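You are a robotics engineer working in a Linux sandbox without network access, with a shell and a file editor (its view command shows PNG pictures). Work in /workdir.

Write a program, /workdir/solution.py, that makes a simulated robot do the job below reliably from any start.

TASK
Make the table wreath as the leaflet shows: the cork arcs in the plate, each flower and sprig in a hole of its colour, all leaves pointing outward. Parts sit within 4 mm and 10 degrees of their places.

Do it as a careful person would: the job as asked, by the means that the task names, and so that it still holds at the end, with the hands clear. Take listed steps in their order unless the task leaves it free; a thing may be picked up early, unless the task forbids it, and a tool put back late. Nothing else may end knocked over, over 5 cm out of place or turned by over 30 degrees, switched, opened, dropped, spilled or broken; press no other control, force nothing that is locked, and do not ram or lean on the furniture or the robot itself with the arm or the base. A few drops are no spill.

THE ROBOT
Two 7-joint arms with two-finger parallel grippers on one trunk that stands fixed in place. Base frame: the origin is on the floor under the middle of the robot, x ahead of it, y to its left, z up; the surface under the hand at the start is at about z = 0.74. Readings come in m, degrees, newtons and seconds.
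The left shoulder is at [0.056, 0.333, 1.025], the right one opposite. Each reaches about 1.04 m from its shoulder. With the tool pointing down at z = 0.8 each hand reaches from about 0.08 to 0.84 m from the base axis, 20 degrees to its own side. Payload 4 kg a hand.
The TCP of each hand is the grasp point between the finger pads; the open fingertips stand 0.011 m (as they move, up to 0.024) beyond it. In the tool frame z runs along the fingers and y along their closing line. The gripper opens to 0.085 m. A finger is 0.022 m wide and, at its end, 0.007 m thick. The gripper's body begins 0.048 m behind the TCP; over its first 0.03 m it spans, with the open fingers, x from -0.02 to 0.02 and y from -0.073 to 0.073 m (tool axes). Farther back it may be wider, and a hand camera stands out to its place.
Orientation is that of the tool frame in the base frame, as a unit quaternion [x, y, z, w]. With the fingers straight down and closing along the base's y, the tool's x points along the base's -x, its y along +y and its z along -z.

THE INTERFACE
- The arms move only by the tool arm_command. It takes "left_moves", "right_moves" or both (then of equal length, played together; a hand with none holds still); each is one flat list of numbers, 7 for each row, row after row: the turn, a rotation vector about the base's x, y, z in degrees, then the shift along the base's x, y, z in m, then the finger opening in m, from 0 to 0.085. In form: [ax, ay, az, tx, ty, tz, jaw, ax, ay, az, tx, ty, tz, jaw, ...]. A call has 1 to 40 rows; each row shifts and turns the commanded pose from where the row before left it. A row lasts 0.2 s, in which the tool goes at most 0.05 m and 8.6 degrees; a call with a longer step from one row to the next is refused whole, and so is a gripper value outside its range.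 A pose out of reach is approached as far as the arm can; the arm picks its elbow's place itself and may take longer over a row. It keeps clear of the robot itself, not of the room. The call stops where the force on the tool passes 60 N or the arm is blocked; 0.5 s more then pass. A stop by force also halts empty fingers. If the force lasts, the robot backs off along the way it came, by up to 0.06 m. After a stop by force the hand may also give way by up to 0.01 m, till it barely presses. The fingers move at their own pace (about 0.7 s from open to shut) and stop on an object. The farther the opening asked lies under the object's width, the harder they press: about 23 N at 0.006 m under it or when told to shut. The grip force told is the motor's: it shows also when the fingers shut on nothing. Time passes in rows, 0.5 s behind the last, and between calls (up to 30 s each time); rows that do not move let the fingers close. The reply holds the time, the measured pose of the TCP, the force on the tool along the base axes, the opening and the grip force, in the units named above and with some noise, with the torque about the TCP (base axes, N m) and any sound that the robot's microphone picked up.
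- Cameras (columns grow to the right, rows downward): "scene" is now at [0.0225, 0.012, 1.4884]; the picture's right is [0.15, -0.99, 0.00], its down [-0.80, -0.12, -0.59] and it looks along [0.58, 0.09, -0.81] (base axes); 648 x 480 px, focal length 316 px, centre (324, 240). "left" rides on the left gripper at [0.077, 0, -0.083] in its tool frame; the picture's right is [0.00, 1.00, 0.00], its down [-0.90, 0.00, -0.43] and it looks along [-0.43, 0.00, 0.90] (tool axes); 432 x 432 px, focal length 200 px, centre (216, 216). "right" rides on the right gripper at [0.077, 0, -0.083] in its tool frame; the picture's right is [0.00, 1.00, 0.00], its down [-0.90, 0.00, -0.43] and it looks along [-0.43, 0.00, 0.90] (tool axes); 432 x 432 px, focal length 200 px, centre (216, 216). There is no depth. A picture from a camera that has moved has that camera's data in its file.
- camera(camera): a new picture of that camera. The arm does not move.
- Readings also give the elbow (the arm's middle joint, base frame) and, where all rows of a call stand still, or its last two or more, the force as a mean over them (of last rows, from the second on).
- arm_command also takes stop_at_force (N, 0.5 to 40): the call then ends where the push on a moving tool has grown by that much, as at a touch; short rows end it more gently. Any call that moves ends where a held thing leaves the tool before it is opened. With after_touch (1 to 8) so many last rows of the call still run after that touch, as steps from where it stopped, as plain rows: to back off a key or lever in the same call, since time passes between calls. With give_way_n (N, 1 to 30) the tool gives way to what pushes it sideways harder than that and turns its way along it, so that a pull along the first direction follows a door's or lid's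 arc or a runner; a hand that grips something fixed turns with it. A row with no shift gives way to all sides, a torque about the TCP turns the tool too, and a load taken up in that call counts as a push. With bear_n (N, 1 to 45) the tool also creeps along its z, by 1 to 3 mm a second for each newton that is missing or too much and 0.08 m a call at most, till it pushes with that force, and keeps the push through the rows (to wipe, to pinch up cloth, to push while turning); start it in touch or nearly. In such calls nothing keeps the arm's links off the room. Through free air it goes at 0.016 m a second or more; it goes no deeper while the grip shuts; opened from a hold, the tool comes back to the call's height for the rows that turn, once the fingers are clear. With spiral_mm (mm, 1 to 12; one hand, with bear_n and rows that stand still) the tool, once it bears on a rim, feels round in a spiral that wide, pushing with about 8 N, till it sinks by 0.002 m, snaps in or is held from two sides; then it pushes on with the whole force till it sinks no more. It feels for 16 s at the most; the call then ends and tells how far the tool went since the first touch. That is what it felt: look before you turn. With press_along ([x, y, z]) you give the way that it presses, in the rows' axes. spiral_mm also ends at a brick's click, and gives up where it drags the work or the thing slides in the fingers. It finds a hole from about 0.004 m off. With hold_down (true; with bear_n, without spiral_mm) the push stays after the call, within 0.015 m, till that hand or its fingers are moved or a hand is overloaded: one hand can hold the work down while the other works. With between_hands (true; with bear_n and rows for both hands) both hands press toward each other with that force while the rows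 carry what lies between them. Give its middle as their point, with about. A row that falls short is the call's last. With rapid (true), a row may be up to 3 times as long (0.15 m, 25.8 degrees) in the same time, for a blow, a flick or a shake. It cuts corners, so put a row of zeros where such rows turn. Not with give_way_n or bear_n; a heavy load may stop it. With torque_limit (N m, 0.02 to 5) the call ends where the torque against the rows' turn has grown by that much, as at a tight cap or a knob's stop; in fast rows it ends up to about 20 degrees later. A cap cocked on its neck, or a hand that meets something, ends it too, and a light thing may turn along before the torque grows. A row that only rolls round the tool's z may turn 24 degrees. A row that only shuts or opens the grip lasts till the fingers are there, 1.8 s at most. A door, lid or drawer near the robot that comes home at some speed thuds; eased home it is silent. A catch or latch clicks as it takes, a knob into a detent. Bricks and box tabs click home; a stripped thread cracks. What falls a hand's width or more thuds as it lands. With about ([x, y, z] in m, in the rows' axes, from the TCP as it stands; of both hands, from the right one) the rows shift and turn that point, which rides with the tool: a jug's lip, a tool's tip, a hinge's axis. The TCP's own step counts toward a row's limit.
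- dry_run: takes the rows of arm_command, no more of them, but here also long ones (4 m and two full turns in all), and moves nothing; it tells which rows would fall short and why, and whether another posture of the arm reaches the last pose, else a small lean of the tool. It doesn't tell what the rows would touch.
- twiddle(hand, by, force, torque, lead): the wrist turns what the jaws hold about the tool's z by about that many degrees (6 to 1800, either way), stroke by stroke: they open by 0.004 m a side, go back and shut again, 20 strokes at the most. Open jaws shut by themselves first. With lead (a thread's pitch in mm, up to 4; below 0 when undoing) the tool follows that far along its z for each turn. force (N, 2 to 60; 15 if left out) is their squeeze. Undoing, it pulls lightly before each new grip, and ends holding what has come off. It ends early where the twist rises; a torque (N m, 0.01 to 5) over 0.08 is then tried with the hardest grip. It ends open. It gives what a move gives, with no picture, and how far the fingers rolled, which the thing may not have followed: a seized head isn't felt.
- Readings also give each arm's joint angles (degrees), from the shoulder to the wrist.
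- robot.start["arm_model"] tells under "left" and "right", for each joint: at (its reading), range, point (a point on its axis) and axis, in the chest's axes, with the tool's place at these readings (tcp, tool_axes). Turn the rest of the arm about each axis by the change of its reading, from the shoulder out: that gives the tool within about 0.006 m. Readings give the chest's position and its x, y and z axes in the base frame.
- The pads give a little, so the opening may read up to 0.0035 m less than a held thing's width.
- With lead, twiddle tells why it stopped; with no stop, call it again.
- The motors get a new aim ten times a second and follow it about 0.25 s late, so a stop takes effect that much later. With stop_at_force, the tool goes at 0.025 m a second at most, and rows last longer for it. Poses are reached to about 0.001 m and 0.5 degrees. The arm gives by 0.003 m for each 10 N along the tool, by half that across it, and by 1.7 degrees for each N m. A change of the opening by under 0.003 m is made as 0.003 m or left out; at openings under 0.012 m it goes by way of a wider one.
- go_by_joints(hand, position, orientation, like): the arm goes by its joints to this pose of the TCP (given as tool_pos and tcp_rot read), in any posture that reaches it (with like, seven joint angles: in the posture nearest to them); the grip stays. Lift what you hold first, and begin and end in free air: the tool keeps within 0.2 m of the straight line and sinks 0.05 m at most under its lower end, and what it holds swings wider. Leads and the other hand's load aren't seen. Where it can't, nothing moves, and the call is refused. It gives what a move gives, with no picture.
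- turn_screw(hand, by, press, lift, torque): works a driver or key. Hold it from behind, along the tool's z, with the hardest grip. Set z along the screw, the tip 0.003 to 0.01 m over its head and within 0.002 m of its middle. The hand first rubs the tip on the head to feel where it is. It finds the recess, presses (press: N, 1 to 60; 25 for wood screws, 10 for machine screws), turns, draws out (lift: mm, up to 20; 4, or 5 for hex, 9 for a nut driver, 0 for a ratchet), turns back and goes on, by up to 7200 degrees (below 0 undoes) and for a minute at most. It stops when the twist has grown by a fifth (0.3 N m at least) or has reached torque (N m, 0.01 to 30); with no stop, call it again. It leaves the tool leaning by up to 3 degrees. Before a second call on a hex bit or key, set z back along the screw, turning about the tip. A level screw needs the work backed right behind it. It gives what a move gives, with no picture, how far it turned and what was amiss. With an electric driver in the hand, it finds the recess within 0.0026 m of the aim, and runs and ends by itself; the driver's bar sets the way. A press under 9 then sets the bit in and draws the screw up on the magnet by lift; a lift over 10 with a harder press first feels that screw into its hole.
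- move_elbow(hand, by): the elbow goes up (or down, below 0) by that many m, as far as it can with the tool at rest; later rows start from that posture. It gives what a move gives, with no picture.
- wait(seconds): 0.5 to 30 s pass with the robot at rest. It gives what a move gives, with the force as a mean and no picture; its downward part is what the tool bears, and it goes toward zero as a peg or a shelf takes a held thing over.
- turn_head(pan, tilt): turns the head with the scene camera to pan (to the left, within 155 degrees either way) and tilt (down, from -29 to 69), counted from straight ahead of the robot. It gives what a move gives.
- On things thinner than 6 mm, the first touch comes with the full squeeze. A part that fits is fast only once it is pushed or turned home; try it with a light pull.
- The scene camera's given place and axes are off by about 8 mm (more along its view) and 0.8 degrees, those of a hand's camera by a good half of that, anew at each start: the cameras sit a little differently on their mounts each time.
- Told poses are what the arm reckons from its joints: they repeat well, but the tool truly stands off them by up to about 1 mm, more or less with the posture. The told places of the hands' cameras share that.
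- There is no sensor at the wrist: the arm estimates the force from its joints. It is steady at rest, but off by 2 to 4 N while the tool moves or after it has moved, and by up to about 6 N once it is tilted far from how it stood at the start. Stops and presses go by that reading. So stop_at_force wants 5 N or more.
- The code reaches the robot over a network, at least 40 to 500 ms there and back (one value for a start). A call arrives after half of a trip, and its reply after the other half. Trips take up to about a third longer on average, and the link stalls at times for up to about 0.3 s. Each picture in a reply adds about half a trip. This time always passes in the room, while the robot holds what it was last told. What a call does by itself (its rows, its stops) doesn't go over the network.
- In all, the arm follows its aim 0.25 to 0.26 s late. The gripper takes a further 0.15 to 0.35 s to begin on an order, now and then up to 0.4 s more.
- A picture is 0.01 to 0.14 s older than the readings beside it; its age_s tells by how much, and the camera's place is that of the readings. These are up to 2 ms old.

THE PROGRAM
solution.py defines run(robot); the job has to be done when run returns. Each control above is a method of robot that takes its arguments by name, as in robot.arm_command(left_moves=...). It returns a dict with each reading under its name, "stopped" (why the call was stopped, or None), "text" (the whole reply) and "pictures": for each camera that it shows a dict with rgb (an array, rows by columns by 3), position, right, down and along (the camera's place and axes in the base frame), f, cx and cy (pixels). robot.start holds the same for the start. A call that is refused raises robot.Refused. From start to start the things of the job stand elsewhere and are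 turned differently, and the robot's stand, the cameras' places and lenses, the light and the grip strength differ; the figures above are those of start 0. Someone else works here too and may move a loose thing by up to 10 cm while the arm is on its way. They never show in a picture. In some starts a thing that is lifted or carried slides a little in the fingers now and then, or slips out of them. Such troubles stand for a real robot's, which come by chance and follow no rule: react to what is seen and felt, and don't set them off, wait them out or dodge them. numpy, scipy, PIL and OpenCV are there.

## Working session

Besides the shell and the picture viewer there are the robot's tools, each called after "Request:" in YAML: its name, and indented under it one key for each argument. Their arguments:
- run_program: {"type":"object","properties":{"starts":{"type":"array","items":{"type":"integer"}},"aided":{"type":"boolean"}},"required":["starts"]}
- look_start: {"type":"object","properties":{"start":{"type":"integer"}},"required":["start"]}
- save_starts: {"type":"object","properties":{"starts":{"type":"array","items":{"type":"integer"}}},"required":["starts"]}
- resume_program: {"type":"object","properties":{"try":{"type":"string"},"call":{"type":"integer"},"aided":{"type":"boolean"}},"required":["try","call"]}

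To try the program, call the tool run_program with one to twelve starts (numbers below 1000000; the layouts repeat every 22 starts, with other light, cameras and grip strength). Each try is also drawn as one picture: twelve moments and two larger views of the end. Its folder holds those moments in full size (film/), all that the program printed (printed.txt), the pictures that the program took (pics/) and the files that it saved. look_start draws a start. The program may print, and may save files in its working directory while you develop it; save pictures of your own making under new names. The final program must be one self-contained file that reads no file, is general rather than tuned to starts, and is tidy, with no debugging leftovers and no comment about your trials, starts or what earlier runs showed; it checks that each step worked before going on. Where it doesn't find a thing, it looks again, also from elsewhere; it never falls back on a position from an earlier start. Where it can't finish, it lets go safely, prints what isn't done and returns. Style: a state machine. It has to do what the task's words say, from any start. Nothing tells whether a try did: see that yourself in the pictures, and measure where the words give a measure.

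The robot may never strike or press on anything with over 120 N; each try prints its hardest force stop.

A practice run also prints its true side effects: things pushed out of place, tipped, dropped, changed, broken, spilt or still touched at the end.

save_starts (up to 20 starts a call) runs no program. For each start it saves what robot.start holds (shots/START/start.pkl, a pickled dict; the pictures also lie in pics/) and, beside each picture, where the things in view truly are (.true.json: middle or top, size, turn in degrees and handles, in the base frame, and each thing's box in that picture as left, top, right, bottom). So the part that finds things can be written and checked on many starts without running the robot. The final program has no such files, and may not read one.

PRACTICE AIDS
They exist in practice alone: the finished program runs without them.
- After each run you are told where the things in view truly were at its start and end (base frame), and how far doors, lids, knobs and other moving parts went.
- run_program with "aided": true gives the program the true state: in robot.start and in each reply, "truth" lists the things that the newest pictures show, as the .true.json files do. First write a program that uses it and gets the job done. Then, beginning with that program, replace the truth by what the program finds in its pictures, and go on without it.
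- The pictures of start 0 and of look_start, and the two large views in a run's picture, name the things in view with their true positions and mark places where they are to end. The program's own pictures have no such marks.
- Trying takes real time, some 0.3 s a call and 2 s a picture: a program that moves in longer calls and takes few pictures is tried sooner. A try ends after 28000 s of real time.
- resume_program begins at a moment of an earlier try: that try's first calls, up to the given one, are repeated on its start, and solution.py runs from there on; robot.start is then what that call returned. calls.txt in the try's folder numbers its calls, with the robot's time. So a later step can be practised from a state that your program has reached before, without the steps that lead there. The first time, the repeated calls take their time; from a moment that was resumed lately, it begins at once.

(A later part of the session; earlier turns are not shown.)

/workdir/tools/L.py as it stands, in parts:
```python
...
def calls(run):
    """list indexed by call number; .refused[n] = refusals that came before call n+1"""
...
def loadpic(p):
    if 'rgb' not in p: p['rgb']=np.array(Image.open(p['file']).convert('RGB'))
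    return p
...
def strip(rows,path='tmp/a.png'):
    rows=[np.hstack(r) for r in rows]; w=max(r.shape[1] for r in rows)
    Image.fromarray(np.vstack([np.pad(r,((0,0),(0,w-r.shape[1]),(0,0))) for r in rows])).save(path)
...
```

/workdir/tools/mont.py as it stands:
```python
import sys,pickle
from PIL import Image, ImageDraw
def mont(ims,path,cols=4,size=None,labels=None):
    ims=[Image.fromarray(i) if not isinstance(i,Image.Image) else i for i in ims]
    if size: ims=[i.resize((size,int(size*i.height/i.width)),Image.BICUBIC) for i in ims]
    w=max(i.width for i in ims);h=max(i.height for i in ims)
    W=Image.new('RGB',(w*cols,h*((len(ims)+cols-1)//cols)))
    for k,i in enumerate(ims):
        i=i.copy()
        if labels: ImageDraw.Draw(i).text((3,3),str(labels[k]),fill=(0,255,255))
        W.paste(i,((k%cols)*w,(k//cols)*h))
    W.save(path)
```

```bash
cd /workdir; cat src/f_world.py src/g_travel.py
```

```text
# ---------------------------------------------------------------- what is known about the table

HOLE_DEPTH = 0.0183


class Bench:
    """The things on the table, as last seen.  A hole is named by its quarter of the plate and its number on the arc."""

    def __init__(self):
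        self.plate = None
        self.leaflet = np.zeros((0, 4))
        self.racks, self.loose_arcs, self.seated_arcs = [], [], {}
        self.loose_parts, self.leads, self.planted = [], [], {}
        self.relief = self.sure_relief = None

    def slot(self, number):
        """The pose of an arc that sits in that quarter of the plate."""
        return self.plate @ flat_pose((0, 0, 0), 45 + 90 * number)

    def holes(self, kind):
        return [(slot, k) for slot in self.seated_arcs for k, colour in enumerate(HOLE_COLOURS) if colour == kind.hole]

    def free_holes(self, kind):
        return [hole for hole in self.holes(kind) if hole not in self.planted]

    def mouth(self, hole):
        return apply(self.seated_arcs[hole[0]], HOLES[hole[1]])

    def seat(self, hole):
        """The pose of a part that is home in the hole, with its leaf outward."""
        return flat_pose(self.mouth(hole) - HOLE_DEPTH * Z, bearing(self.mouth(hole) - self.plate[:3, 3]))

    def is_planted(self, kind, crown):
        return any(part.kind is kind and length((part.middle - crown)[:2]) < 0.016 and crown[2] > CORK_TOP
                   for part in self.planted.values())

    def stands_proud(self, hole):
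        return self.planted[hole].pose[2, 3] - self.seat(hole)[2, 3] > 3 * MM

    def twist(self, hole):
        """By how much the leaf of the part in the hole is turned from pointing outward."""
        part = self.planted[hole]
        return part.kind.leafy * abs(wrap(bearing(part.pose[:3, 0]) - bearing(self.seat(hole)[:3, 0])))

    def shift_arc(self, slot, by):
        """Follows an arc that has shifted within the play that it has in the plate."""
        self.seated_arcs[slot] = shifted(self.seated_arcs[slot], by)
        self.planted.update({hole: Part(part.kind, shifted(part.pose, by))
                             for hole, part in self.planted.items() if hole[0] == slot})

    def move_plate(self, plate):
        """Takes the plate's new pose, and moves what is in it along."""
        move = np.eye(4) if self.plate is None else plate @ inverse(self.plate)
        self.plate = plate
        self.seated_arcs = {slot: move @ arc for slot, arc in self.seated_arcs.items()}
        self.planted = {hole: Part(part.kind, move @ part.pose) for hole, part in self.planted.items()}
        self.draw_relief()

    def ring_offsets(self, views):
        """For the empty holes whose rings show: by how much they lie off their places."""
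        offsets = {}
        for kind in KINDS:
            for hole in self.free_holes(kind):
                mouth = self.mouth(hole)
                rings = [measure_ring(view, kind.hole, mouth) for view in views if view.sees(mouth)]
                rings = [ring for ring in rings if ring is not None]
                if rings:
                    offsets[hole] = np.median(rings, 0) - mouth
        return offsets

    def locate_plate(self, views):
        """Finds the plate by its outline, and its turn by the dividers or by the colours round the wreath."""
        guesses = ([] if self.plate is None else [self.plate[:3, 3]]) + [spot_plate(views)]
        middles = (fit_plate_middle(views, guess) for guess in guesses if guess is not None)
        middle = next((middle for middle in middles if middle is not None), None)
        if middle is None:
            raise Setback("the plate is not to be seen")
        before = 0.0 if self.plate is None else bearing(self.plate[:3, 0])
        if not self.seated_arcs:
            yaw = fit_plate_yaw(views, middle)
        else:
            yaw = before if length((middle - self.plate[:3, 3])[:2]) < 4 * MM else self.wreath_yaw(views, middle)
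        if yaw is None:
            raise Setback("the plate's turn is not to be seen")
        self.move_plate(flat_pose((*middle[:2], CORK_TOP), before + wrap(yaw - before, 90)))
        offsets = self.ring_offsets(views)
        if len(offsets) >= 2:
            places = np.array([self.mouth(hole) for hole in offsets] + [self.plate[:3, 3]] * 4)
            self.move_plate(fit_flat_pose(places, places + [*offsets.values(), *np.zeros((4, 3))]) @ self.plate)

    def wreath_yaw(self, views, middle):
        yaws, score = bearing(self.plate[:3, 0]) + np.arange(-45, 45, 0.5), 0
        for kind in (ROSE, BUTTERCUP):
            images = [cv2.GaussianBlur(np.float32(view.scores[kind.colour] > 0), (0, 0), 4) for view in views]
            local = np.array([apply(inverse(self.plate), self.planted[hole].middle if hole in self.planted
                                    else self.mouth(hole)) for hole in self.holes(kind)])
            places = np.array([apply(flat_pose((*middle[:2], CORK_TOP), yaw), local) for yaw in yaws])
            score = score + mosaic(views, images, places)[0].mean(1)
        return yaws[score.argmax()] if score.max() > 0.1 else None

    def locate_arcs(self, views):
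        """The loose arcs that the views show."""
        arcs = []
        for view in views:
            for arc in find_arcs(view, TABLE + ARC_HEIGHT):
                if not any(same_arc(arc, known) for known in [*arcs, *self.seated_arcs.values()]):
                    arcs.append(arc)
        return [arc if (refit := refit_arc(views, arc)) is None else refit for arc in arcs]

    def locate_parts(self, views, middle, half):
        """Replaces what is known of the loose parts within `half` of `middle` by what the views show."""
        xs, ys = (np.arange(middle[k] - half[k] - 0.012, middle[k] + half[k] + 0.012, 4 * MM) for k in (0, 1))
        found = [part for kind in KINDS for part in find_parts(views, kind, self, xs, ys)]
        kept = [part for part in self.loose_parts if (np.abs(part.middle - middle)[:2] > half).any()
                and all(length(part.middle - new.middle) > 0.018 for new in found)]
        self.loose_parts = kept + found

    def find_leads(self, views):
        """Notes where the views show the colour of a kind though no known part lies there."""
        grid = level_grid(np.arange(*SEARCH_X, 4 * MM), self.plate[1, 3] + np.arange(-0.55, 0.55, 4 * MM), TABLE + 0.02)
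        unexplained = length((grid - self.plate[:3, 3])[..., :2]) > PLATE_RADIUS + 0.04
        for part in self.loose_parts:
            unexplained &= length((grid - part.centre)[..., :2]) > 0.04
        self.leads = []
        for kind in KINDS:
            images = [cv2.GaussianBlur(np.float32(view.scores[kind.hole] > 0), (0, 0), 4) for view in views]
            mean, count = mosaic(views, images, grid)
            score = mean * (count >= 2) * unexplained
            while score.max() > 0.47:
                place = grid.reshape(-1, 3)[score.argmax()]
                print("  lead", kind.name, place.round(3), score.max().round(2))  # DEV
                self.leads.append(Part(kind, pose(place - kind.middle)))
                score[length(grid - place) < 0.05] = 0

    def draw_relief(self):
        """Maps the heights of the hard things, millimetre by millimetre."""
        origin = np.array([SEARCH_X[0], SEARCH_Y[0]])
        self.relief = np.full(np.round(np.diff([SEARCH_X, SEARCH_Y])[:, 0] / MM).astype(int), TABLE, np.float32)
        bend = heading(np.linspace(-ARC_HALF_ANGLE, ARC_HALF_ANGLE, 16))
        arc = np.concatenate([ARC_OUTER * bend, ARC_INNER * bend[::-1]])
        shapes = [(apply(self.plate, PLATE_RADIUS * heading(np.arange(0, 360, 6.0))), PLATE_TOP)]
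        shapes += [(apply(rack.pose, np.append(rack.half, 0) * CORNERS[[0, 2, 6, 4]]), RACK_TOP) for rack in self.racks]
        shapes += [(apply(T, arc), T[2, 3]) for T in [*self.loose_arcs, *self.seated_arcs.values()]]
        for outline, top in shapes:
            cv2.fillPoly(self.relief, [np.round((outline[:, :2] - origin) / MM)[:, ::-1].astype(np.int32)], float(top))
        self.sure_relief = cv2.erode(self.relief, np.ones((9, 9), np.uint8))

    def height(self, points, sure=False):
        """The height of what is hard under the points; where it has to be `sure`, edges are not counted."""
        cells = np.round((points[..., :2] - (SEARCH_X[0], SEARCH_Y[0])) / MM).astype(int)
        cells = np.clip(cells, 0, np.array(self.relief.shape) - 1)
        return (self.sure_relief if sure else self.relief)[cells[..., 0], cells[..., 1]]

    def footing(self, poses, points, balls):
        """For parts with their balls at these points: how far they are sunk in, and how far they are afloat."""
        bottoms = points[..., 2] - balls[:, 3]
        in_hole = (poses[..., 2, 2:3] > 0.9) & (balls[:, 2] < HOLE_DEPTH + MM)
        sunk = (np.where(in_hole, TABLE, self.height(points, sure=True)) - bottoms).max(-1)
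        afloat = (bottoms - self.height(points)).min(-1)
        return np.maximum(sunk - 3 * MM, 0), np.maximum(afloat - 6 * MM, 0)

    def hides(self, points, eye):
        """Whether a hard thing stands between the points and the eye."""
        rays = (eye - points) / (eye - points)[..., 2:]
        hidden = np.zeros(points.shape[:-1], bool)
        for z in (TABLE + 0.012, TABLE + 0.023, CORK_TOP - MM):
            hidden |= (points[..., 2] < z) & (self.height(points + rays * (z - points[..., 2:])) > z)
        return hidden

    def obstacles(self, near, but=None):
        """Balls for all that stands near a place, but for one part or arc."""
        span = np.sinh(np.linspace(-2, 2, 91)) * 0.042
        tops = level_grid(near[0] + span, near[1] + span, 0.0).reshape(-1, 3)
        tops[:, 2] = self.height(tops)
        if any(arc is but for arc in self.loose_arcs):
            local = apply(inverse(but), tops)
            within = np.abs(length(local[:, :2]) - ARC_MIDDLE[0]) < (ARC_OUTER - ARC_INNER) / 2 + 2 * MM
            tops = tops[~(within & (local[:, 0] > 0.9 * np.abs(local[:, 1])))]
        balls = [np.pad(tops[tops[:, 2] > TABLE + MM], ((0, 0), (0, 1))), self.leaflet]
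        balls += [part.balls + (0, 0, 0, MM) for part in [*self.loose_parts, *self.planted.values()]
                  if part is not but and length(part.middle - near) < 0.2]
        return np.concatenate(balls)

# ---------------------------------------------------------------- moving about over the table

FLIGHT = 0.078  # the height over the table above which nothing on it stands, bar the leaflet


def camera_pose(target, distance, azimuth, elevation, lift=10.0):
    """The tool pose whose camera sees the target from there, `lift` degrees above the picture's middle."""
    ray = heading(azimuth) * np.cos(np.radians(elevation)) - Z * np.sin(np.radians(elevation))
    right = heading(azimuth + 90.0)
    axes = turn(right, -lift) @ np.stack([right, np.cross(ray, right), ray], 1)
    return pose(target - distance * ray, axes) @ inverse(CAMERA_MOUNT)


class Pilot:
    """Takes the hands from place to place, clear of the things on the table, the leaflet and each other."""

    def __init__(self, bench):
        self.bench = bench
        self.resting = set()

    def hazards(self, hand):
        other = hand.other
        return np.concatenate([self.bench.leaflet, moved_balls(other.tool, np.concatenate(
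            [box_edges(other.boxes), other.load]))])

    @staticmethod
    def room(hand, T, hazards):
        """How much room a hand on its way has to spare at the pose T."""
        boxes, load = hand.boxes, moved_balls(T, hand.load)
        spare = min(headroom(T, boxes) - FLIGHT, clearance(T, boxes, hazards, 0.05) - 0.012)
        if len(load):
            gaps = cKDTree(hazards[:, :3]).query(load[:, :3])[0] - load[:, 3]
            spare = min(spare, (load[:, 2] - load[:, 3]).min() - TABLE - FLIGHT, gaps.min() - 0.025)
        return spare

    def travel(self, hand, q, detours=3):
        self.resting.discard(hand.name)
        hazards = self.hazards(hand)
        way = np.linspace(hand.joints, q, 17)
        tools = hand.arm.forward(way)[0]
        spare = np.array([self.room(hand, T, hazards) for T in tools])
        worst = spare.argmin()
        if spare[worst] > min(0, spare[0], spare[-1]) - 4 * MM:
            return hand.swing(q)
        ways_out = unit([Z, Z - X, Z + hand.side * Y, hand.side * Y, -X])
        aside = np.array([shifted(tools[worst], far * out) for far in (0.04, 0.08, 0.13, 0.2) for out in ways_out])
        for T, via, strain in zip(aside, *hand.arm.refine(aside, np.tile(way[worst], (len(aside), 1)), relax=False)):
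            if detours and np.isfinite(strain) and self.room(hand, T, hazards) > 0.02:
                self.travel(hand, via, detours - 1)
                return self.travel(hand, q, detours - 1)
        raise Setback(f"no clear way for the {hand.name} hand")

    def options(self, hand, targets, costs):
        """The targets that the hand can go to, cheapest first, as (number, posture)."""
        q, strain = hand.arm.solve(targets)
        total = strain + np.abs(q - hand.joints).max(1) / 120 + costs
        hazards = self.hazards(hand)
        return ((k, q[k]) for k in np.argsort(total)
                if np.isfinite(total[k]) and self.room(hand, targets[k], hazards) >= 0)

    def go(self, hand, targets, costs=0.0):
        """Goes to the easiest of the targets and tells which one that was."""
        for k, q in itertools.islice(self.options(hand, np.array(targets), costs), 4):
            try:
                self.travel(hand, q)
                return k
            except Setback as setback:
                print("trying another way:", setback)
        raise Setback(f"the {hand.name} hand can't get there")

    def rise(self, hand, back=0.0):
        """Draws a hand back along its fingers, and then straight up till it and its load are over all things."""
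        T = hand.tool @ pose(-back * Z)
        load = moved_balls(T, hand.load)
        lowest = min([headroom(T, hand.boxes), *(load[:, 2] - load[:, 3] - TABLE)])
        if back or lowest < FLIGHT:
            hand.line(T, shifted(T, max(FLIGHT + 4 * MM - lowest, 0) * Z), step=0.02)

    def rest(self, hand):
        """Takes a hand out of the way, to its own side."""
        if hand.name not in self.resting:
            places = [pose((0.34, hand.side * 0.5, 1.0), turn(Z, yaw) @ DOWN) for yaw in range(0, 360, 30)]
            try:
                self.go(hand, places)
            except Setback:
                hand.line(shifted(hand.tool, 0.07 * (Z + hand.side * Y)))
                self.go(hand, places)
            self.resting.add(hand.name)

    def aim_camera(self, hand, target, distance, elevation, azimuth_cost, lift=10.0):
        """Turns the hand's camera on the target, and tells the azimuth that it looks along."""
        if hand.jaw < OPEN and not len(hand.load):
            hand.grip(OPEN)
        choices = [(azimuth, elevation + more, distance * farther,
                    azimuth_cost(azimuth) + abs(more) / 8 + 6 * (farther - 1))
                   for azimuth in range(-180, 180, 20) for more in (0, -14, 14) for farther in (1, 1.25)]
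        targets = [camera_pose(target, far, azimuth, high, lift) for azimuth, high, far, _ in choices]
        k = self.go(hand, targets, np.array([choice[3] for choice in choices]))
        return choices[k][0]

    def look(self, hand):
        view = hand.rig.look(hand.name)
        view.blank(self.bench.leaflet)
        return view

    def look_along(self, hand, target, distance, elevation, azimuth):
        self.aim_camera(hand, target, distance, elevation, lambda a: abs(wrap(a - azimuth)) / 12, lift=14.0)
        return hand.rig.look(hand.name)

    def look_round(self, hand, target, distance, elevation, count=2):
        """Views of the target from sides that lie well apart."""
        views, taken = [], []
        for _ in range(count):
            taken.append(self.aim_camera(hand, target, distance, elevation,
                                         lambda a: sum(max(0, 95 - abs(wrap(a - b))) / 6 for b in taken)))
            views.append(self.look(hand))
        return views
```

```bash
cd /workdir; cat src/h_plan.py; cat tools/L.py; cat tools/lg.sh; cat exp/rec.py
```

```text
# ---------------------------------------------------------------- choosing grasps

# `tool` is the tool's pose in the thing's frame; `width` is the opening read in the grip, `wide` the one before it;
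# a flower's paper head bears only a `light` grip.
Grasp = namedtuple("Grasp", "family tool width wide lean cost light", defaults=[False])
Held = namedtuple("Held", "hand kind grasp pose")  # `pose` is the thing's pose in the tool frame; an arc has no kind
Move = namedtuple("Move", "hand grasp target posture")

HOVER = 0.05  # of a stem's tip over its hole
HANDOVER_COST = 4.0


def make_grasp(family, point, depth, approach, closing, width, spare, lean, cost):
    """The grasp whose fingertips reach `depth` beyond the point."""
    tool = pose(point + (depth - tip_reach(width)) * unit(approach), frame(approach, closing))
    return Grasp(family, tool, width, width + spare, lean, cost)


def part_grasps(kind):
    """Grasps by the crown, which can plant a part, and by the leaf or the stem, which lead to a handover."""
    grasps = []
    for closing in heading(np.arange(0, 360, 30.0) + 15 * kind.leafy):
        for lean in (0, -15, 15, -30, 30) + (() if kind.leafy else (-45, 45, -65, 65, -90, 90)):
            grasp = make_grasp("crown", kind.middle, (7.5 if kind.leafy else 9) * MM, turn(closing, lean) @ -Z, closing,
                               kind.width, 0.013, lean, (min(abs(lean), 45) / 28) ** 2)
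            hides_hole = kind.leafy and grasp.tool[0, 0] > 0.5
            cost = grasp.cost + 1.0 * hides_hole + 0.4 * kind.leafy * abs(closing[0])
            grasps.append(grasp._replace(cost=cost, light=not kind.leafy))
        for lean in (-78, 78, -95, 95, -120, 120, -150, 150, 180):
            point, depth = (6 * MM * Z, 4 * MM) if abs(lean) < 100 else (5 * MM * Z, (abs(lean) / 15 - 3) * MM)
            grasps.append(make_grasp("stem", point, depth, turn(closing, lean) @ -Z, closing, 5 * MM, 0.013, lean,
                                     0.5 + 1.5 * kind.leafy))
    blade = turn(Y, -7.8)
    for angle, side, depth in itertools.product(range(-100, 101, 25) if kind.leafy else (), (-1, 1), (6, -5)):
        grasps.append(make_grasp("leaf", np.array([31, 0, 25.6]) * MM, depth * MM, blade @ -heading(angle),
                                 side * blade[:, 2], 3.5 * MM, 0.017, angle, 0.7 * (depth < 0)))
    gripped = {"crown": ~kind.green | (length(kind.balls[:, :2]) < MM), "leaf": kind.on_leaf,
               "stem": kind.balls[:, 2] < 0.019}
    return [grasp for grasp in grasps
            if clearance(grasp.tool, sweep(grasp), kind.balls[~gripped[grasp.family]]) > 0.5 * MM]


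def arc_grasps():
    return [make_grasp("arc", ARC_MIDDLE[0] * heading(angle), (11 - abs(lean) / 8) * MM,
                       turn(heading(angle), lean) @ -Z, side * heading(angle), 0.0431, 0.014, lean,
                       (angle / 18) ** 2 + (lean / 20) ** 2)
            for angle in (0, -14, 14, -30, 30) for lean in (0, -15, 15, -30, 30) for side in (-1, 1)]


def sweep(grasp):
    return gripper_boxes(grasp.wide, grasp.width)


def arc_balls():
    bend = heading(np.linspace(-40, 40, 9))
    return np.array([(*(radius * way)[:2], -0.012, 0.013) for radius in (0.083, 0.105) for way in bend])


def drawn_back(T, by):
    return T @ pose(-by * Z)


def above(T, boxes):
    """Where a hand waits before it comes down to T."""
    near = drawn_back(T, 0.035)
    return shifted(near, max(FLIGHT + 0.012 - headroom(near, boxes), 0) * Z)


def tightness(gap, least, ample):
    return np.inf if gap < least else 4 * max(0.0, 1 - gap / ample) ** 2


GRASPS = {kind: part_grasps(kind) for kind in KINDS}
ARC_GRASPS = arc_grasps()


class Planner:
    """Chooses hands, grasps and holes by what the arms reach with ease and the fingers have room for."""

    def __init__(self, rig, bench, pilot):
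        self.hands, self.bench, self.pilot = list(rig.hands.values()), bench, pilot
        self.tables, self.failed = {}, []

    @property
    def station(self):
        """The place beside the plate over which parts are handed over and looked at."""
        x, y = self.bench.plate[:2, 3]
        return np.array([np.clip(x, 0.46, 0.53), y - np.copysign(0.17, y), TABLE + 0.15])

    def hand_for(self, place):
        return max(self.hands, key=lambda hand: hand.side * (place[1] - self.bench.plate[1, 3] / 3))

    def access(self, thing, grasps, obstacles, least):
        """For each grasp of a thing on the table, how hard it is for the fingers to get there."""
        costs = np.full(len(grasps), np.inf)
        for k, grasp in enumerate(grasps):
            T, boxes = thing @ grasp.tool, sweep(grasp)
            slant = angle_between(T[:3, 2], -Z)
            if slant < 58 and headroom(T, boxes) > 1.2 * MM:
                gap = min(clearance(drawn_back(T, back), boxes, obstacles, 6 * MM) for back in (0, 0.017, 0.035))
                shifts_and_spins = (difference(T, tried) for tried in self.failed)
                tried = sum(length(shift) < 0.012 and length(spin) < 25 for shift, spin in shifts_and_spins)
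                costs[k] = (tightness(gap, least, 6 * MM) + tightness(headroom(T, boxes), 0, 5 * MM)
                            + (slant / 35) ** 2 + 3 * tried)
        return costs

    def reach(self, hand, thing, grasps, costs):
        """Adds the arm's strain to the costs of the grasps, and gives the postures to wait in."""
        costs, postures = costs.copy(), np.zeros((len(grasps), 7))
        chosen = np.flatnonzero(np.isfinite(costs))
        if len(chosen):
            targets = np.array([thing @ grasps[k].tool for k in chosen])
            waits = np.array([above(T, sweep(grasps[k])) for T, k in zip(targets, chosen)])
            postures[chosen], strain = hand.arm.solve(waits)
            lower = hand.arm.refine(targets, postures[chosen], relax=False)[1]
            leaflet = np.array([clearance(T, sweep(grasps[k]), self.bench.leaflet) for T, k in zip(waits, chosen)])
            costs[chosen] += 0.6 * np.maximum(strain, lower) + np.where(leaflet > 0.008, 0, np.inf)
        return costs, postures

    def choose(self, thing, grasps, access, sequel):
        """The best way to take a thing, given what each grasp leads to for each hand, and its cost."""
        best = (np.inf, None)
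        for hand in self.hands:
            costs, postures = self.reach(hand, thing, grasps, access + sequel(hand))
            costs += np.abs(postures - hand.joints).max(1) / 400
            k = costs.argmin()
            if costs[k] < best[0]:
                best = (costs[k], Move(hand, grasps[k], thing @ grasps[k].tool, postures[k]))
        return best

    def seating_costs(self, hand, slot, tools):
        """How hard it is to set an arc into a quarter of the plate, for tool poses in the arc's frame."""
        targets = self.bench.slot(slot) @ np.asarray(tools)
        strain = hand.arm.solve([shifted(T, 0.075 * Z) for T in targets])[1]
        obstacles = self.bench.obstacles(apply(self.bench.slot(slot), ARC_MIDDLE))
        gaps = [clearance(T, gripper_boxes(0.053), obstacles) for T in targets]
        return 0.6 * strain + np.array([tightness(gap, 0.0, 4 * MM) for gap in gaps])

    def arc_move(self, arcs, slots, least):
        """The best of these arcs to fetch next, the quarter for it, and the way to take it."""
        tools, own = [grasp.tool for grasp in ARC_GRASPS], np.array([grasp.cost for grasp in ARC_GRASPS])
        seating = {hand: np.array([self.seating_costs(hand, slot, tools) for slot in slots]) for hand in self.hands}
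        plans = []
        for arc in arcs:
            access = self.access(arc, ARC_GRASPS, self.bench.obstacles(apply(arc, ARC_MIDDLE), but=arc), least)
            plans.append(self.choose(arc, ARC_GRASPS, access + own, lambda hand: seating[hand].min(0)) + (arc,))
        cost, move, arc = min(plans, key=lambda plan: plan[0])
        print("  arc plan", [round(plan[0], 1) for plan in plans])  # DEV
        if move is None:
            raise Setback("no way to take an arc")
        return arc, slots[seating[move.hand][:, [grasp is move.grasp for grasp in ARC_GRASPS]].argmin()], move

    def planting_costs(self, hand, kind, hole, targets):
        """How hard these tool poses are for setting a part into the hole, with its neighbours in theirs."""
        bench = self.bench
        earlier = [Part(other, bench.seat(near)).balls for other in KINDS[:KINDS.index(kind) + 1]
                   for near in bench.holes(other) if near != hole]
        obstacles = np.concatenate([bench.obstacles(bench.mouth(hole), but=bench.planted.get(hole)), *earlier])
        boxes = gripper_boxes(kind.width + 0.009, kind.width)
        costs = 0.6 * hand.arm.solve([shifted(T, (HOVER + HOLE_DEPTH) * Z) for T in targets])[1]
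        for k in np.flatnonzero(np.isfinite(costs)):
            costs[k] += tightness(clearance(targets[k], boxes, obstacles, 8 * MM), MM, 8 * MM)
        return costs

    def planting_table(self, hand, kind, hole):
        """For each grasp, the cost of planting with it in that hole."""
        key = (hand.name, hole, *np.round(self.bench.mouth(hole) / 0.02))
        if key not in self.tables:
            grasps, costs = GRASPS[kind], np.full(len(GRASPS[kind]), np.inf)
            usable = [k for k, grasp in enumerate(grasps) if grasp.family == "crown" and abs(grasp.lean) <= 45]
            targets = [self.bench.seat(hole) @ grasps[k].tool for k in usable]
            costs[usable] = self.planting_costs(hand, kind, hole, targets)
            if not kind.leafy:
                leans = np.array([grasps[k].lean for k in usable])
                costs[usable] = [costs[usable][leans == lean].min() for lean in leans]
            self.tables[key] = costs + [grasp.cost for grasp in grasps]
        return self.tables[key]

    def courtesy(self, hand, kind):
        """For each free hole, a cost that leaves to the other hand those that it reaches well."""
        holes = self.bench.free_holes(kind)
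        others = np.array([min(self.planting_table(hand.other, kind, hole).min(), 5.0) for hole in holes])
        return dict(zip(holes, 0.6 * (others.max() - others)))

    def prospects(self, hand, kind):
        """For each grasp, the cost of getting from there to a planted part, with handovers where needed."""
        direct = {one: np.min([self.planting_table(one, kind, hole) + cost
                               for hole, cost in self.courtesy(one, kind).items()], 0) for one in self.hands}
        back_again = 2 * HANDOVER_COST + direct[hand].min()
        across = HANDOVER_COST + direct[hand.other].min()
        return np.array([min(cost, back_again + 1, across + 2 * HANDOVER_COST) if grasp.family == "crown"
                         else min(across, back_again) + grasp.cost for grasp, cost in zip(GRASPS[kind], direct[hand])])

    def part_move(self, part, least):
        grasps = GRASPS[part.kind]
        access = self.access(part.pose, grasps, self.bench.obstacles(part.middle, but=part), least)
        cost, move = self.choose(part.pose, grasps, access, lambda hand: self.prospects(hand, part.kind))
        if move is None:
            raise Setback(f"no way to take the {part.kind.name}")
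        print("  pick", move.hand.name, move.grasp.family, move.grasp.lean, round(cost, 1), "access", access[[g is move.grasp for g in grasps]].round(1), move.posture.round())  # DEV
        return move

    def adjusting_move(self, hole):
        """The way to take a planted part by its crown, so as to set it right."""
        part = self.bench.planted[hole]
        grasps = [grasp for grasp in GRASPS[part.kind] if grasp.family == "crown" and abs(grasp.lean) <= 30]
        access = self.access(part.pose, grasps, self.bench.obstacles(part.middle, but=part), -MM)
        targets = [self.bench.seat(hole) @ grasp.tool for grasp in grasps]
        move = self.choose(part.pose, grasps, access + [grasp.cost for grasp in grasps],
                           lambda hand: self.planting_costs(hand, part.kind, hole, targets))[1]
        if move is None:
            raise Setback(f"no way to set the {part.kind.name} right")
        return move

    def planting(self, held):
        """The hole for a held part and the part's pose in it, or None where this hold reaches none."""
        if held.grasp.family != "crown":
            return None
        best = (8 + HANDOVER_COST, None)
        for hole, courtesy in self.courtesy(held.hand, held.kind).items():
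            seats = [self.bench.seat(hole) @ pose(axes=turn(Z, yaw))
                     for yaw in range(0, 360, 360 if held.kind.leafy else 20)]
            costs = self.planting_costs(held.hand, held.kind, hole, [seat @ inverse(held.pose) for seat in seats])
            if costs.min() + courtesy < best[0]:
                best = (costs.min() + courtesy, (hole, seats[costs.argmin()]))
        return best[1]

    def handover(self, held):
        """The giver's posture at the station, and the way in which the other hand takes the part there."""
        giver, taker, grasps = held.hand, held.hand.other, GRASPS[held.kind]
        spun = held.pose if held.kind.leafy else pose(held.pose[:3, 3], frame(held.pose[:3, 2], Y))
        fingers = moved_balls(inverse(spun), box_edges(gripper_boxes(held.grasp.width + 0.008)))
        costs = self.prospects(taker, held.kind)
        for k in np.flatnonzero(np.isfinite(costs)):
            gap = min(clearance(drawn_back(grasps[k].tool, back), sweep(grasps[k]), fingers, 6 * MM)
                      for back in (0, 0.02, 0.045))
            costs[k] += tightness(gap, 0.3 * MM, 6 * MM)
        takes = [k for k in np.argsort(costs)[:24] if costs[k] < costs.min() + 2 * HANDOVER_COST + 2]
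        gives = []
        for aside, pitch, roll in itertools.product((-20, 10, 40), (0, 22, 45, 68), range(0, 360, 30)):
            axes = turn(Z, -giver.side * (90 - aside)) @ turn(Y, pitch) @ frame(X, Y) @ turn(Z, roll)
            middle = self.station + (0.04 if pitch < 30 else 0) * Z
            gives.append(pose(middle - axes @ apply(spun, held.kind.middle), axes))
        postures, strains = giver.arm.solve(gives)
        easy = unit([0.3, -taker.side, -1])
        pairs = [(0.6 * strains[g] + costs[k], g, k, gives[g] @ spun @ grasps[k].tool)
                 for g in np.flatnonzero(np.isfinite(strains)) for k in takes
                 if self.pilot.room(giver, gives[g], self.bench.leaflet) >= 0]
        pairs = sorted(pairs, key=lambda pair: pair[0] + (angle_between(pair[3][:3, 2], easy) / 35) ** 2)[:250]
        pairs = [pair for pair in pairs if headroom(pair[3], sweep(grasps[pair[2]])) > FLIGHT
                 and clearance(pair[3], sweep(grasps[pair[2]]), self.bench.leaflet) > 0.015]
        if pairs:
            waits, strains = taker.arm.solve([drawn_back(pair[3], 0.075) for pair in pairs])
            strains = np.maximum(strains, taker.arm.refine(np.array([pair[3] for pair in pairs]), waits, False)[1])
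            totals = 0.6 * strains + [pair[0] for pair in pairs]
            if np.isfinite(totals.min()):
                _, g, k, target = pairs[totals.argmin()]
                print("  handover", grasps[k].family, grasps[k].lean, totals.min().round(1), costs[k].round(1), postures[g].round(), waits[totals.argmin()].round())  # DEV
                return postures[g], spun, Move(taker, grasps[k], target, waits[totals.argmin()])
        raise Setback("no way to hand the part over")
import glob,sys,pickle,numpy as np
sys.path.insert(0,'/workdir/tools')
for _f in sorted(glob.glob('/workdir/src/[a-z]_*.py')):
    exec(compile(open(_f).read(),_f,'exec'),globals())
from mont import mont
exec(open('/workdir/exp/state.py').read())
def _state(job,state): print(state.__name__)
np.set_printoptions(precision=4,suppress=True,linewidth=170)
def start(s): return pickle.load(open(f'/workdir/shots/{s}/start.pkl','rb'))
def log(run): return pickle.load(open(glob.glob(f'/workdir/runs/{run}*/log.pkl')[0],'rb'))
class FakeRobot:
    def __init__(s,S): s.start=S
def replay(rig,entry):
    tag,cam,o,rd=entry[:4]; rig.readings=rd; return rig.view_of(cam,o['pictures'][cam])
from PIL import Image
class Calls(list): pass
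def calls(run):
    """list indexed by call number; .refused[n] = refusals that came before call n+1"""
    d=glob.glob(f'/workdir/runs/{run}')[0]; out=Calls(); out.refused={}
    import os
    base=int(open(d+'/resumed.txt').read().split()[1]) if os.path.exists(d+'/resumed.txt') else 0
    out+=[('none',{},{})]*base
    with open(d+'/calls.pkl','rb') as f:
        while True:
            try: e=pickle.load(f)
            except (EOFError,pickle.UnpicklingError): break
            if isinstance(e[2],dict) or run in ('012_start0',): out.append(e)
            else: out.refused.setdefault(len(out)-1,[]).append(e)
    pics=sorted(glob.glob(d+'/pics/*.png'),key=lambda p:int(os.path.basename(p).split('_')[0]))
    for c in ('scene','left','right'):
        if not base and c in out[0][2].get('pictures',{}): out[0][2]['pictures'][c]['rgb']=np.array(Image.open(f'{d}/pics/000_{c}.png').convert('RGB'))
    want=[p for n,kw,o in out[base+1:] if isinstance(o,dict) for p in o.get('pictures',{}).values()]
    for p,f in zip(want,pics[len(pics)-len(want):]): p['file']=f
    return out
def loadpic(p):
    if 'rgb' not in p: p['rgb']=np.array(Image.open(p['file']).convert('RGB'))
    return p
def views_of(C,rig,upto=10**9,first=0):
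    out=[]
    for i,(n,kw,o) in enumerate(C[:upto]):
        if not isinstance(o,dict): continue
        if 'left_tool_pos' in o: rig.readings=o
        if n=='camera' and i>=first: v=rig.view_of(kw['camera'],loadpic(o['pictures'][kw['camera']])); v.n=i; v.truth=o.get('truth'); out.append(v)
    return out
def truth_of(C):
    T={}
    for n,kw,o in C:
        if isinstance(o,dict):
            for t in o.get('truth') or []: T[(t['name'],tuple(t['centre']))]=t
    return list(T.values())
import os
if os.path.exists('/workdir/tmp/a.png'): os.remove('/workdir/tmp/a.png')
def masks(view,near,half=0.05,size=130):
    c,d=view.project(near); r=half*view.f/d; k=size/2/r; M=np.array([[k,0,size/2-k*c[0]],[0,k,size/2-k*c[1]]])
    im=cv2.warpAffine(view.rgb.clip(0,255).astype(np.uint8),M,(size,size),flags=cv2.INTER_CUBIC); o=im//3
    o[cv2.warpAffine(view.blocked,M,(size,size))>0]=(0,0,90)
    for n,col in (('white',(220,220,255)),('pink',(255,0,128)),('yellow',(255,255,0)),('green',(0,255,0))): o[cv2.warpAffine(view.scores[n],M,(size,size))>0]=col
    return [im,o]
class Stop(BaseException): pass
class Replay:
    class Refused(Exception): pass
    def __init__(s,C,upto,hook=None): s.C=C; s.start=C[0][2]; s.n=0; s.upto=upto; s.hook=hook
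    def __getattr__(s,name):
        def call(**kw):
            if s.hook: s.hook(s.n)
            pend=s.C.refused.get(s.n)
            if pend and pend[0][0]==name: raise s.Refused(pend.pop(0)[2])
            s.n+=1
            if s.n>s.upto: raise Stop()
            n,k,o=s.C[s.n]
            if n!=name: print('DIVERGED',s.n,n,name); raise Stop()
            if not isinstance(o,dict): raise s.Refused(o)
            for p in o.get('pictures',{}).values(): loadpic(p)
            return o
        return call
def job_at(C,upto,hook=None,quiet=True):
    r=Replay(C,upto); j=Job(r)
    if hook: r.hook=lambda n:hook(j,n)
    import io,contextlib
    try:
        with contextlib.redirect_stdout(io.StringIO() if quiet else sys.stdout): j.run()
    except Stop: pass
    return j
def job_from(run,state,upto,hook=None,quiet=True):
    C=calls(run); r=Replay(C,upto); r.n=state; j=_load(f'/workdir/runs/{run}/state_{state:04d}.pkl',r)
    if hook: r.hook=lambda n:hook(j,n)
    import io,contextlib
    try:
        with contextlib.redirect_stdout(io.StringIO() if quiet else sys.stdout): j.run()
    except Stop: pass
    return j
def strip(rows,path='tmp/a.png'):
    rows=[np.hstack(r) for r in rows]; w=max(r.shape[1] for r in rows)
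    Image.fromarray(np.vstack([np.pad(r,((0,0),(0,w-r.shape[1]),(0,0))) for r in rows])).save(path)
def V(d):
    v=View.__new__(View); v.__dict__.update(d); return v

def state(run,n):
    fs=sorted(glob.glob(f'/workdir/runs/{run}/state_*.pkl')); f=[f for f in fs if int(f[-8:-4])<=n][-1]; return _load(f),int(f[-8:-4])
def views_at(run,a,b,C=None):
    """job at the state before call a, and the views of calls a..b"""
    j,k=state(run,a); C=C or calls(run); vs=views_of(C,j.rig,b+1,a)
    for v in vs: v.blank(j.bench.leaflet)
    return j,vs
#!/bin/bash
# lg.sh RUN [from call] [to call]
grep -v '  fit ' /workdir/runs/$1/log.txt | sed 's/stopped in row.*tool got/STOP/; s/np.float64//g; s/array//g' | awk -v a=${2:-0} -v b=${3:-99999} '{n=substr($1,2)+0; if(substr($1,1,1)!="[" || (n>=a && n<=b)) print}' | cut -c1-${W:-220}

# ---- dev only
import pickle as _pk, time as _tm, os as _os, glob as _gl
np.set_printoptions(precision=4,suppress=True,linewidth=170,legacy='1.25')
_PREP=None; _LIMIT=10**9; _RESUME=None; _STOP=None
exec(open('/workdir/exp/state.py').read())
class _Rec:
    def __init__(s,r):
        s._r=r; s.Refused=r.Refused; s.start=r.start; s._f=open('calls.pkl','wb'); s.n=0; s.t=0; s._put('start',{},r.start); s.t0=_tm.time(); s.truth={}; s.spent={}
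    def _put(s,name,kw,o):
        if isinstance(o,dict):
            o=dict(o); s.t=o.get('t',s.t)
            if 'pictures' in o: o['pictures']={c:{k:v for k,v in p.items() if k!='rgb'} for c,p in o['pictures'].items()}
        _pk.dump((name,kw,o),s._f); s._f.flush()
    def __getattr__(s,name):
        def call(**kw):
            t=_tm.time()
            try: o=getattr(s._r,name)(**kw)
            except s.Refused as e: s._put(name,kw,str(e)); print('  REFUSED',name,str(e)[:150]); raise
            s.truth=o.get('truth') or s.truth; s.n+=1; s._put(name,kw,o); a=s.spent.setdefault(name,[0,0]); a[0]+=1; a[1]+=_tm.time()-t
            if s.n>=_LIMIT: raise KeyError('call limit')
            if o.get('heard'): print('HEARD: '+o['heard'])
            if o.get('stopped') and 'stop_at_force' not in kw: print('  STOPPED',name,o['stopped'][:90])
            return o
        return call
def _state(job,state):
    if state.__name__ not in ('choose','carry','recover'): print(state.__name__)
    if state.__name__=='choose':
        _dump(job,'state_%04d.pkl'%job.rig.robot.n)
        if _STOP and eval(_STOP): raise KeyError('stop condition')
_print=print
def run(robot):
    import traceback
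    r=_N[0]=_Rec(robot); f=open('log.txt','w'); loud=[]
    def p(*a):
        _print('[%d t%.0f r%.0f]'%(r.n,r.t,_tm.time()-r.t0),*a,file=f,flush=True)
        if isinstance(a[0],str) and not a[0].startswith(' ') and (': ' in a[0] or 'wreath is' in a[0]): loud.append('[%d] %s'%(r.n,a[0][:90]))
    globals()['print']=p
    try:
        if _RESUME:
            job=_load('/workdir/runs/%s/state_%04d.pkl'%_RESUME,r); r.n=_RESUME[1]; open('resumed.txt','w').write('%s %d'%_RESUME)
        else: job=Job(r)
        if _PREP: exec(_PREP)
        job.run()
    except Exception: f.write(traceback.format_exc()); loud.append(traceback.format_exc()[-300:] if 'KeyError' not in traceback.format_exc()[-40:] else 'limit')
    finally: p('END',{k:(v[0],round(v[1])) for k,v in r.spent.items()},'cpu %.0f'%_tm.process_time()); _print(' | '.join(loud[:6]+(['...%d...'%len(loud)]+loud[-2:] if len(loud)>6 else [])),'real %.0f'%(_tm.time()-r.t0))
```

```bash
cd /workdir; W=170 tools/lg.sh 017_start27 0 200 | grep -v 'shift\|File\|^  \| fit \|lead\|\] [a-z_]*$'; echo; W=170 tools/lg.sh 017_start17 0 230 | grep -v 'shift\|File\|^  \| fit \|lead\|\] [a-z_]*$'
```

```text
[32 t66 r120]   survey [0.4157 0.1308] 0.0 4 2 [7, 4, 4]
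[32 t66 r122]   arc plan [0.2, 1.2, 0.5, 0.5]
[39 t110 r144] fetch_arc: the fingers did not get round the arc
[71 t180 r210]   survey [0.4156 0.131 ] 0.20000000000000284 4 2 [6, 4, 4]
[71 t180 r212]   arc plan [0.3, 1.2, 0.6, 0.5]
[79 t219 r229]   gripped arc 0.0429 40.5 [ 0.2  0.1 -0.2]
[82 t224 r234]   arc in hand [ 0.1 -0.4  2.3] [-0.1  0.2 -0.6] plate [0.4144 0.1307] 0.7999999999999972
[87 t231 r240]   arc over -2.8 None
[91 t236 r243]   arc seated [-0.  -1.5 -0.1 -1.5]
[91 t236 r244]   arc plan [1.2, 0.5, 0.5]
[98 t252 r254]   gripped arc 0.0433 40.7 [-0.  -0.  -0.3]
[101 t256 r259]   arc in hand [-0.4 -0.5  2.3] [-0.1  0.4 -0.4] plate [0.4143 0.1302] 0.7999999999999972
[106 t263 r265]   arc over -2.1 None
[110 t268 r269]   arc seated [-0.1 -1.3  0.1 -1.3]
[110 t268 r272]   arc plan [0.6, 0.8]
[118 t289 r283]   gripped arc 0.0433 40.4 [ 0.1 -0.1 -0.3]
[121 t295 r289]   arc in hand [ 1.3 -1.4  0.6] [ 0.   0.3 -0.4] plate [0.4136 0.1321] 1.652033948962449
[127 t304 r296]   arc over 4.3 STOP
[134 t311 r302]   arc over 5.6 STOP
[141 t318 r309]   arc over 4.8 STOP
[143 t319 r310] seat_arc: the arc does not go into its place
[146 t323 r313]   arc in hand [ 0.9  0.3 -0.7] [ 0.  -4.4  0. ] plate [0.4135 0.1323] 1.5679629320659592
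[149 t328 r316]   arc over 6.0 STOP
[154 t333 r323]   arc over 5.8 STOP
[160 t340 r328]   arc over -0.3 STOP
[164 t345 r330]   arc seated [ 0.1 -1.   0.2 -1. ]
[164 t345 r332]   arc plan [0.8]
[171 t359 r338]   gripped arc 0.0429 40.6 [ 0.1 -0.  -0.1]
[174 t370 r345]   arc in hand [ 2.  -0.1  6.6] [-0.   0.9 -2.4] plate [0.4163 0.1329] 2.0039908713342034
[178 t376 r349]   arc over 6.9 STOP
[185 t383 r357]   arc over 6.5 STOP
[192 t391 r363]   arc over -0.3 None
[196 t396 r366]   arc seated [-0.5 -1.6  0.3 -1.6]

[32 t70 r121]   survey [ 0.6213 -0.0821] 0.7999999999999972 4 2 [8, 4, 4]
[32 t70 r127]   arc plan [1.3, 6.8, 2.2, 0.6]
[42 t120 r149]   gripped arc 0.0432 41.6 [0.  0.2 0.2]
[45 t125 r156]   arc in hand [ 0.4 -0.9  0.6] [-0.  -0.4  0.2] plate [ 0.622  -0.0799] 0.7999999999999972
[51 t134 r162]   arc over -0.9 None
[55 t139 r166]   arc seated [0.1 0.5 0.2 0.5]
[55 t139 r167]   arc plan [1.3, 9.6, 2.2]
[64 t158 r178]   gripped arc 0.0428 41.8 [-0.1  0.4 -0.1]
[67 t162 r184]   arc in hand [2.3 0.3 0.5] [ 0.  -0.3 -0.8] plate [ 0.6208 -0.0845] 0.24720984116384473
[73 t171 r191]   arc over -0.4 None
[77 t177 r195]   arc seated [ 0.3 -0.  -0.1 -0.1]
[77 t177 r196]   arc plan [6.4, 1.2]
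[85 t197 r210]   gripped arc 0.0432 41.1 [-0.   0.3 -0. ]
[88 t203 r216]   arc in hand [ 0.5 -1.5  0.7] [-0.  -0.4  0.1] plate [ 0.6208 -0.0798] 0.6254357986895217
[91 t209 r223]   arc over -0.7 None
[95 t214 r227]   arc seated [-0.2 -0.3 -0.4 -0.4]
[95 t214 r228]   arc plan [6.3]
[102 t228 r236]   gripped arc 0.0432 41.5 [ 0.6 -0.1 -0.1]
[103 t230 r238]   STOPPED arm_command stopped in row 6 (right hand): the held thing left the tool; the commanded pose is now the
[103 t230 r238] fetch_arc: the thing has left the fingers
[136 t305 r311]   survey [ 0.6207 -0.0826] 0.5520069871044103 1 2 [8, 4, 4]
[136 t305 r312]   arc plan [6.9]
[145 t347 r331]   gripped arc 0.0428 42.4 [ 0.2  0.  -0.5]
[148 t351 r335] seat_arc: the held arc's rings don't show
[150 t353 r336] seat_arc: the held arc's rings don't show
[152 t354 r338] seat_arc: the held arc's rings don't show
[154 t356 r339] seat_arc: the held arc's rings don't show
[156 t358 r340] seat_arc: the held arc's rings don't show
[158 t359 r345] seat_arc: the held arc's rings don't show
[160 t361 r346] seat_arc: the held arc's rings don't show
[162 t363 r348] seat_arc: the held arc's rings don't show
[164 t364 r349] seat_arc: the held arc's rings don't show
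[201 t457 r420]   survey [ 0.6208 -0.0829] 0.642792644341529 1 2 [8, 4, 4]
[201 t457 r420]   arc plan [1.3]
[210 t497 r435]   gripped arc 0.0428 41.5 [ 0.6  0.2 -0.2]
[213 t503 r439]   arc in hand [2.  1.7 0.2] [-0.  -0.2  0.7] plate [ 0.6204 -0.0847] 0.19634786897369866
[218 t511 r444]   arc over -0.2 STOP
[222 t516 r447]   arc seated [ 0.6 -0.8  0.8 -0.8]
```

```bash
cd /workdir; cat > tmp/t.py <<'E'
import sys; sys.path.insert(0,'tools')
from L import *
C=calls('017_start27')
for i in range(33,42):
    n,kw,o=C[i]; print(i,n,{k:(v if not isinstance(v,list) or len(v)<8 else len(v)//7) for k,v in kw.items()},o.get('stopped'),o['left_tool_pos'],o['right_tool_pos'],o['left_wrist_force'],o['right_wrist_force'],o['left_opening'],o['right_opening'])
for i in (81,82,100,101,120,121,145,146,173,174):
    n,kw,o=C[i]
    if n=='camera':
        print(i,[(t['name'],t['centre'],t['yaw'],t['tilt']) for t in o['truth'] if 'plate' in t['name'] or 'arc' in t['name']])
ims=[loadpic(C[i][2]['pictures'][C[i][1]['camera']])['rgb'] for i in (82,121,174)]
C=calls('017_start17')
ims2=[loadpic(C[i][2]['pictures'][C[i][1]['camera']])['rgb'] for i in (148,213,88)]
strip([ims,ims2])
E
python3 tmp/t.py
```

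```text
33 go_by_joints {'hand': 'right', 'position': [0.3400000000000103, -0.499999999999997, 1.0000000000000004], 'like': [-54.200182139264776, 7.202510372044464, -25.336135995380086, 108.64166206683082, 3.3916388620228974, 64.88641216536858, -32.401948531178995], 'orientation': [0.8660254037844336, -0.5000000000000087, -1.5651580684066225e-14, 2.443424006508408e-14]} None [0.3396, 0.4997, 0.9999] [0.3398, -0.4996, 1.0002] [0.0, 0.4, 0.3] [0.1, -0.4, 0.0] 0.085 0.085
34 arm_command {'left_moves': 3} None [0.3396, 0.4997, 0.9998] [0.3401, -0.4995, 1.0001] [-0.1, 0.4, 0.3] [0.1, -0.4, -0.1] 0.0573 0.085
35 go_by_joints {'hand': 'left', 'position': [0.5237558436027863, 0.31739247351005373, 0.8521772452929395], 'like': [-21.637336384698703, 39.29982903162781, -36.22613485043523, 98.16465206563754, 28.35328758359662, 52.007745602672635, -24.87076109693872], 'orientation': [0.999923717756733, -0.012351464186617709, -2.5456464722088765e-15, 3.149349564691854e-16]} None [0.5237, 0.3171, 0.8521] [0.34, -0.5, 1.0] [0.6, -0.6, -0.1] [0.3, -0.6, 0.3] 0.0573 0.085Traceback (most recent call last):
  File "/workdir/tmp/t.py", line 5, in <module>
    n,kw,o=C[i]; print(i,n,{k:(v if not isinstance(v,list) or len(v)<8 else len(v)//7) for k,v in kw.items()},o.get('stopped'),o['left_tool_pos'],o['right_tool_pos'],o['left_wrist_force'],o['right_wrist_force'],o['left_opening'],o['right_opening'])
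                                                                                                                               ~^^^^^^^^^^^^^^^^^
KeyError: 'left_tool_pos'
```

View /workdir/tmp/a.png

```text
The path /workdir/tmp/a.png does not exist. Please provide a valid path.
```

```bash
cd /workdir; sed -i "s/o\['left_tool_pos'\],o\['right_tool_pos'\],o\['left_wrist_force'\],o\['right_wrist_force'\],o\['left_opening'\],o\['right_opening'\]/[o.get(k) for k in ('left_tool_pos','left_wrist_force','left_opening','left_grasp_force')]/" tmp/t.py; python3 tmp/t.py | cut -c1-420 | tail -14
```

```text
33 go_by_joints {'hand': 'right', 'position': [0.3400000000000103, -0.499999999999997, 1.0000000000000004], 'like': [-54.200182139264776, 7.202510372044464, -25.336135995380086, 108.64166206683082, 3.3916388620228974, 64.88641216536858, -32.401948531178995], 'orientation': [0.8660254037844336, -0.5000000000000087, -1.5651580684066225e-14, 2.443424006508408e-14]} None [[0.3396, 0.4997, 0.9999], [0.0, 0.4, 0.3], 0.085,
34 arm_command {'left_moves': 3} None [[0.3396, 0.4997, 0.9998], [-0.1, 0.4, 0.3], 0.0573, 0.1]
35 go_by_joints {'hand': 'left', 'position': [0.5237558436027863, 0.31739247351005373, 0.8521772452929395], 'like': [-21.637336384698703, 39.29982903162781, -36.22613485043523, 98.16465206563754, 28.35328758359662, 52.007745602672635, -24.87076109693872], 'orientation': [0.999923717756733, -0.012351464186617709, -2.5456464722088765e-15, 3.149349564691854e-16]} None [[0.5237, 0.3171, 0.8521], [0.6, -0.6, -0.1], 0.0573
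36 camera {'camera': 'left'} None [None, None, None, None]
37 arm_command {'left_moves': 2} None [[0.5251, 0.3186, 0.8092], [1.2, 0.1, -0.8], 0.0573, 0.2]
38 arm_command {'left_moves': 8, 'stop_at_force': 9} stopped in row 8 (left hand): the force on the tool changed by as much as was asked; the commanded pose now lies on the row's line, as far along as the tool got [[0.5252, 0.3193, 0.7833], [0.6, 0.3, 1.0], 0.0573, 0.4]
39 arm_command {'left_moves': 4} None [[0.5246, 0.3184, 0.8414], [-0.2, 0.8, -0.3], 0.0573, 0.1]
40 go_by_joints {'hand': 'left', 'position': [0.34000000000000474, 0.4999999999999972, 1.0000000000000007], 'like': [-43.71878956223432, 6.42092870603164, -13.5241272211554, 108.94663644616139, 1.6528393756543722, 64.82861116563781, -0.42252698897635144], 'orientation': [0.9659258262890666, 0.25881904510252696, -9.925121066681835e-15, -1.23803282659865e-14]} None [[0.3399, 0.4998, 0.9999], [0.6, 0.3, 0.1], 0.0573, 0.
41 camera {'camera': 'scene'} None [None, None, None, None]
82 [('wreath plate', [0.416, 0.132, 0.748], -90.0, 0), ('cork arc', [0.228, 0.133, 0.752], 91.0, 0), ('cork arc', [0.426, 0.142, 0.837], -45.0, 0), ('cork arc', [0.321, -0.074, 0.752], -169.0, 0), ('cork arc', [0.546, -0.061, 0.752], 177.0, 0)]
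101 [('wreath plate', [0.416, 0.132, 0.748], -90.0, 0), ('cork arc', [0.228, 0.133, 0.752], 91.0, 0), ('cork arc', [0.474, 0.192, 0.76], -45.0, 0), ('cork arc', [0.426, 0.122, 0.836], -134.0, 0), ('cork arc', [0.546, -0.061, 0.752], 177.0, 0)]
121 [('wreath plate', [0.416, 0.132, 0.748], -90.0, 0), ('cork arc', [0.405, 0.119, 0.837], 136.0, 0), ('cork arc', [0.474, 0.192, 0.76], -45.0, 0), ('cork arc', [0.476, 0.073, 0.76], -135.0, 0), ('cork arc', [0.546, -0.061, 0.752], 177.0, 0)]
146 [('wreath plate', [0.416, 0.132, 0.748], -90.0, 0), ('cork arc', [0.406, 0.122, 0.839], 136.0, 5), ('cork arc', [0.474, 0.192, 0.76], -45.0, 0), ('cork arc', [0.476, 0.073, 0.76], -134.0, 0), ('cork arc', [0.546, -0.061, 0.752], 177.0, 0)]
174 [('wreath plate', [0.416, 0.132, 0.748], -89.0, 0), ('cork arc', [0.357, 0.071, 0.76], 136.0, 0), ('cork arc', [0.475, 0.192, 0.76], -44.0, 0), ('cork arc', [0.477, 0.073, 0.76], -134.0, 0), ('cork arc', [0.4, 0.14, 0.831], 49.0, 0)]
```

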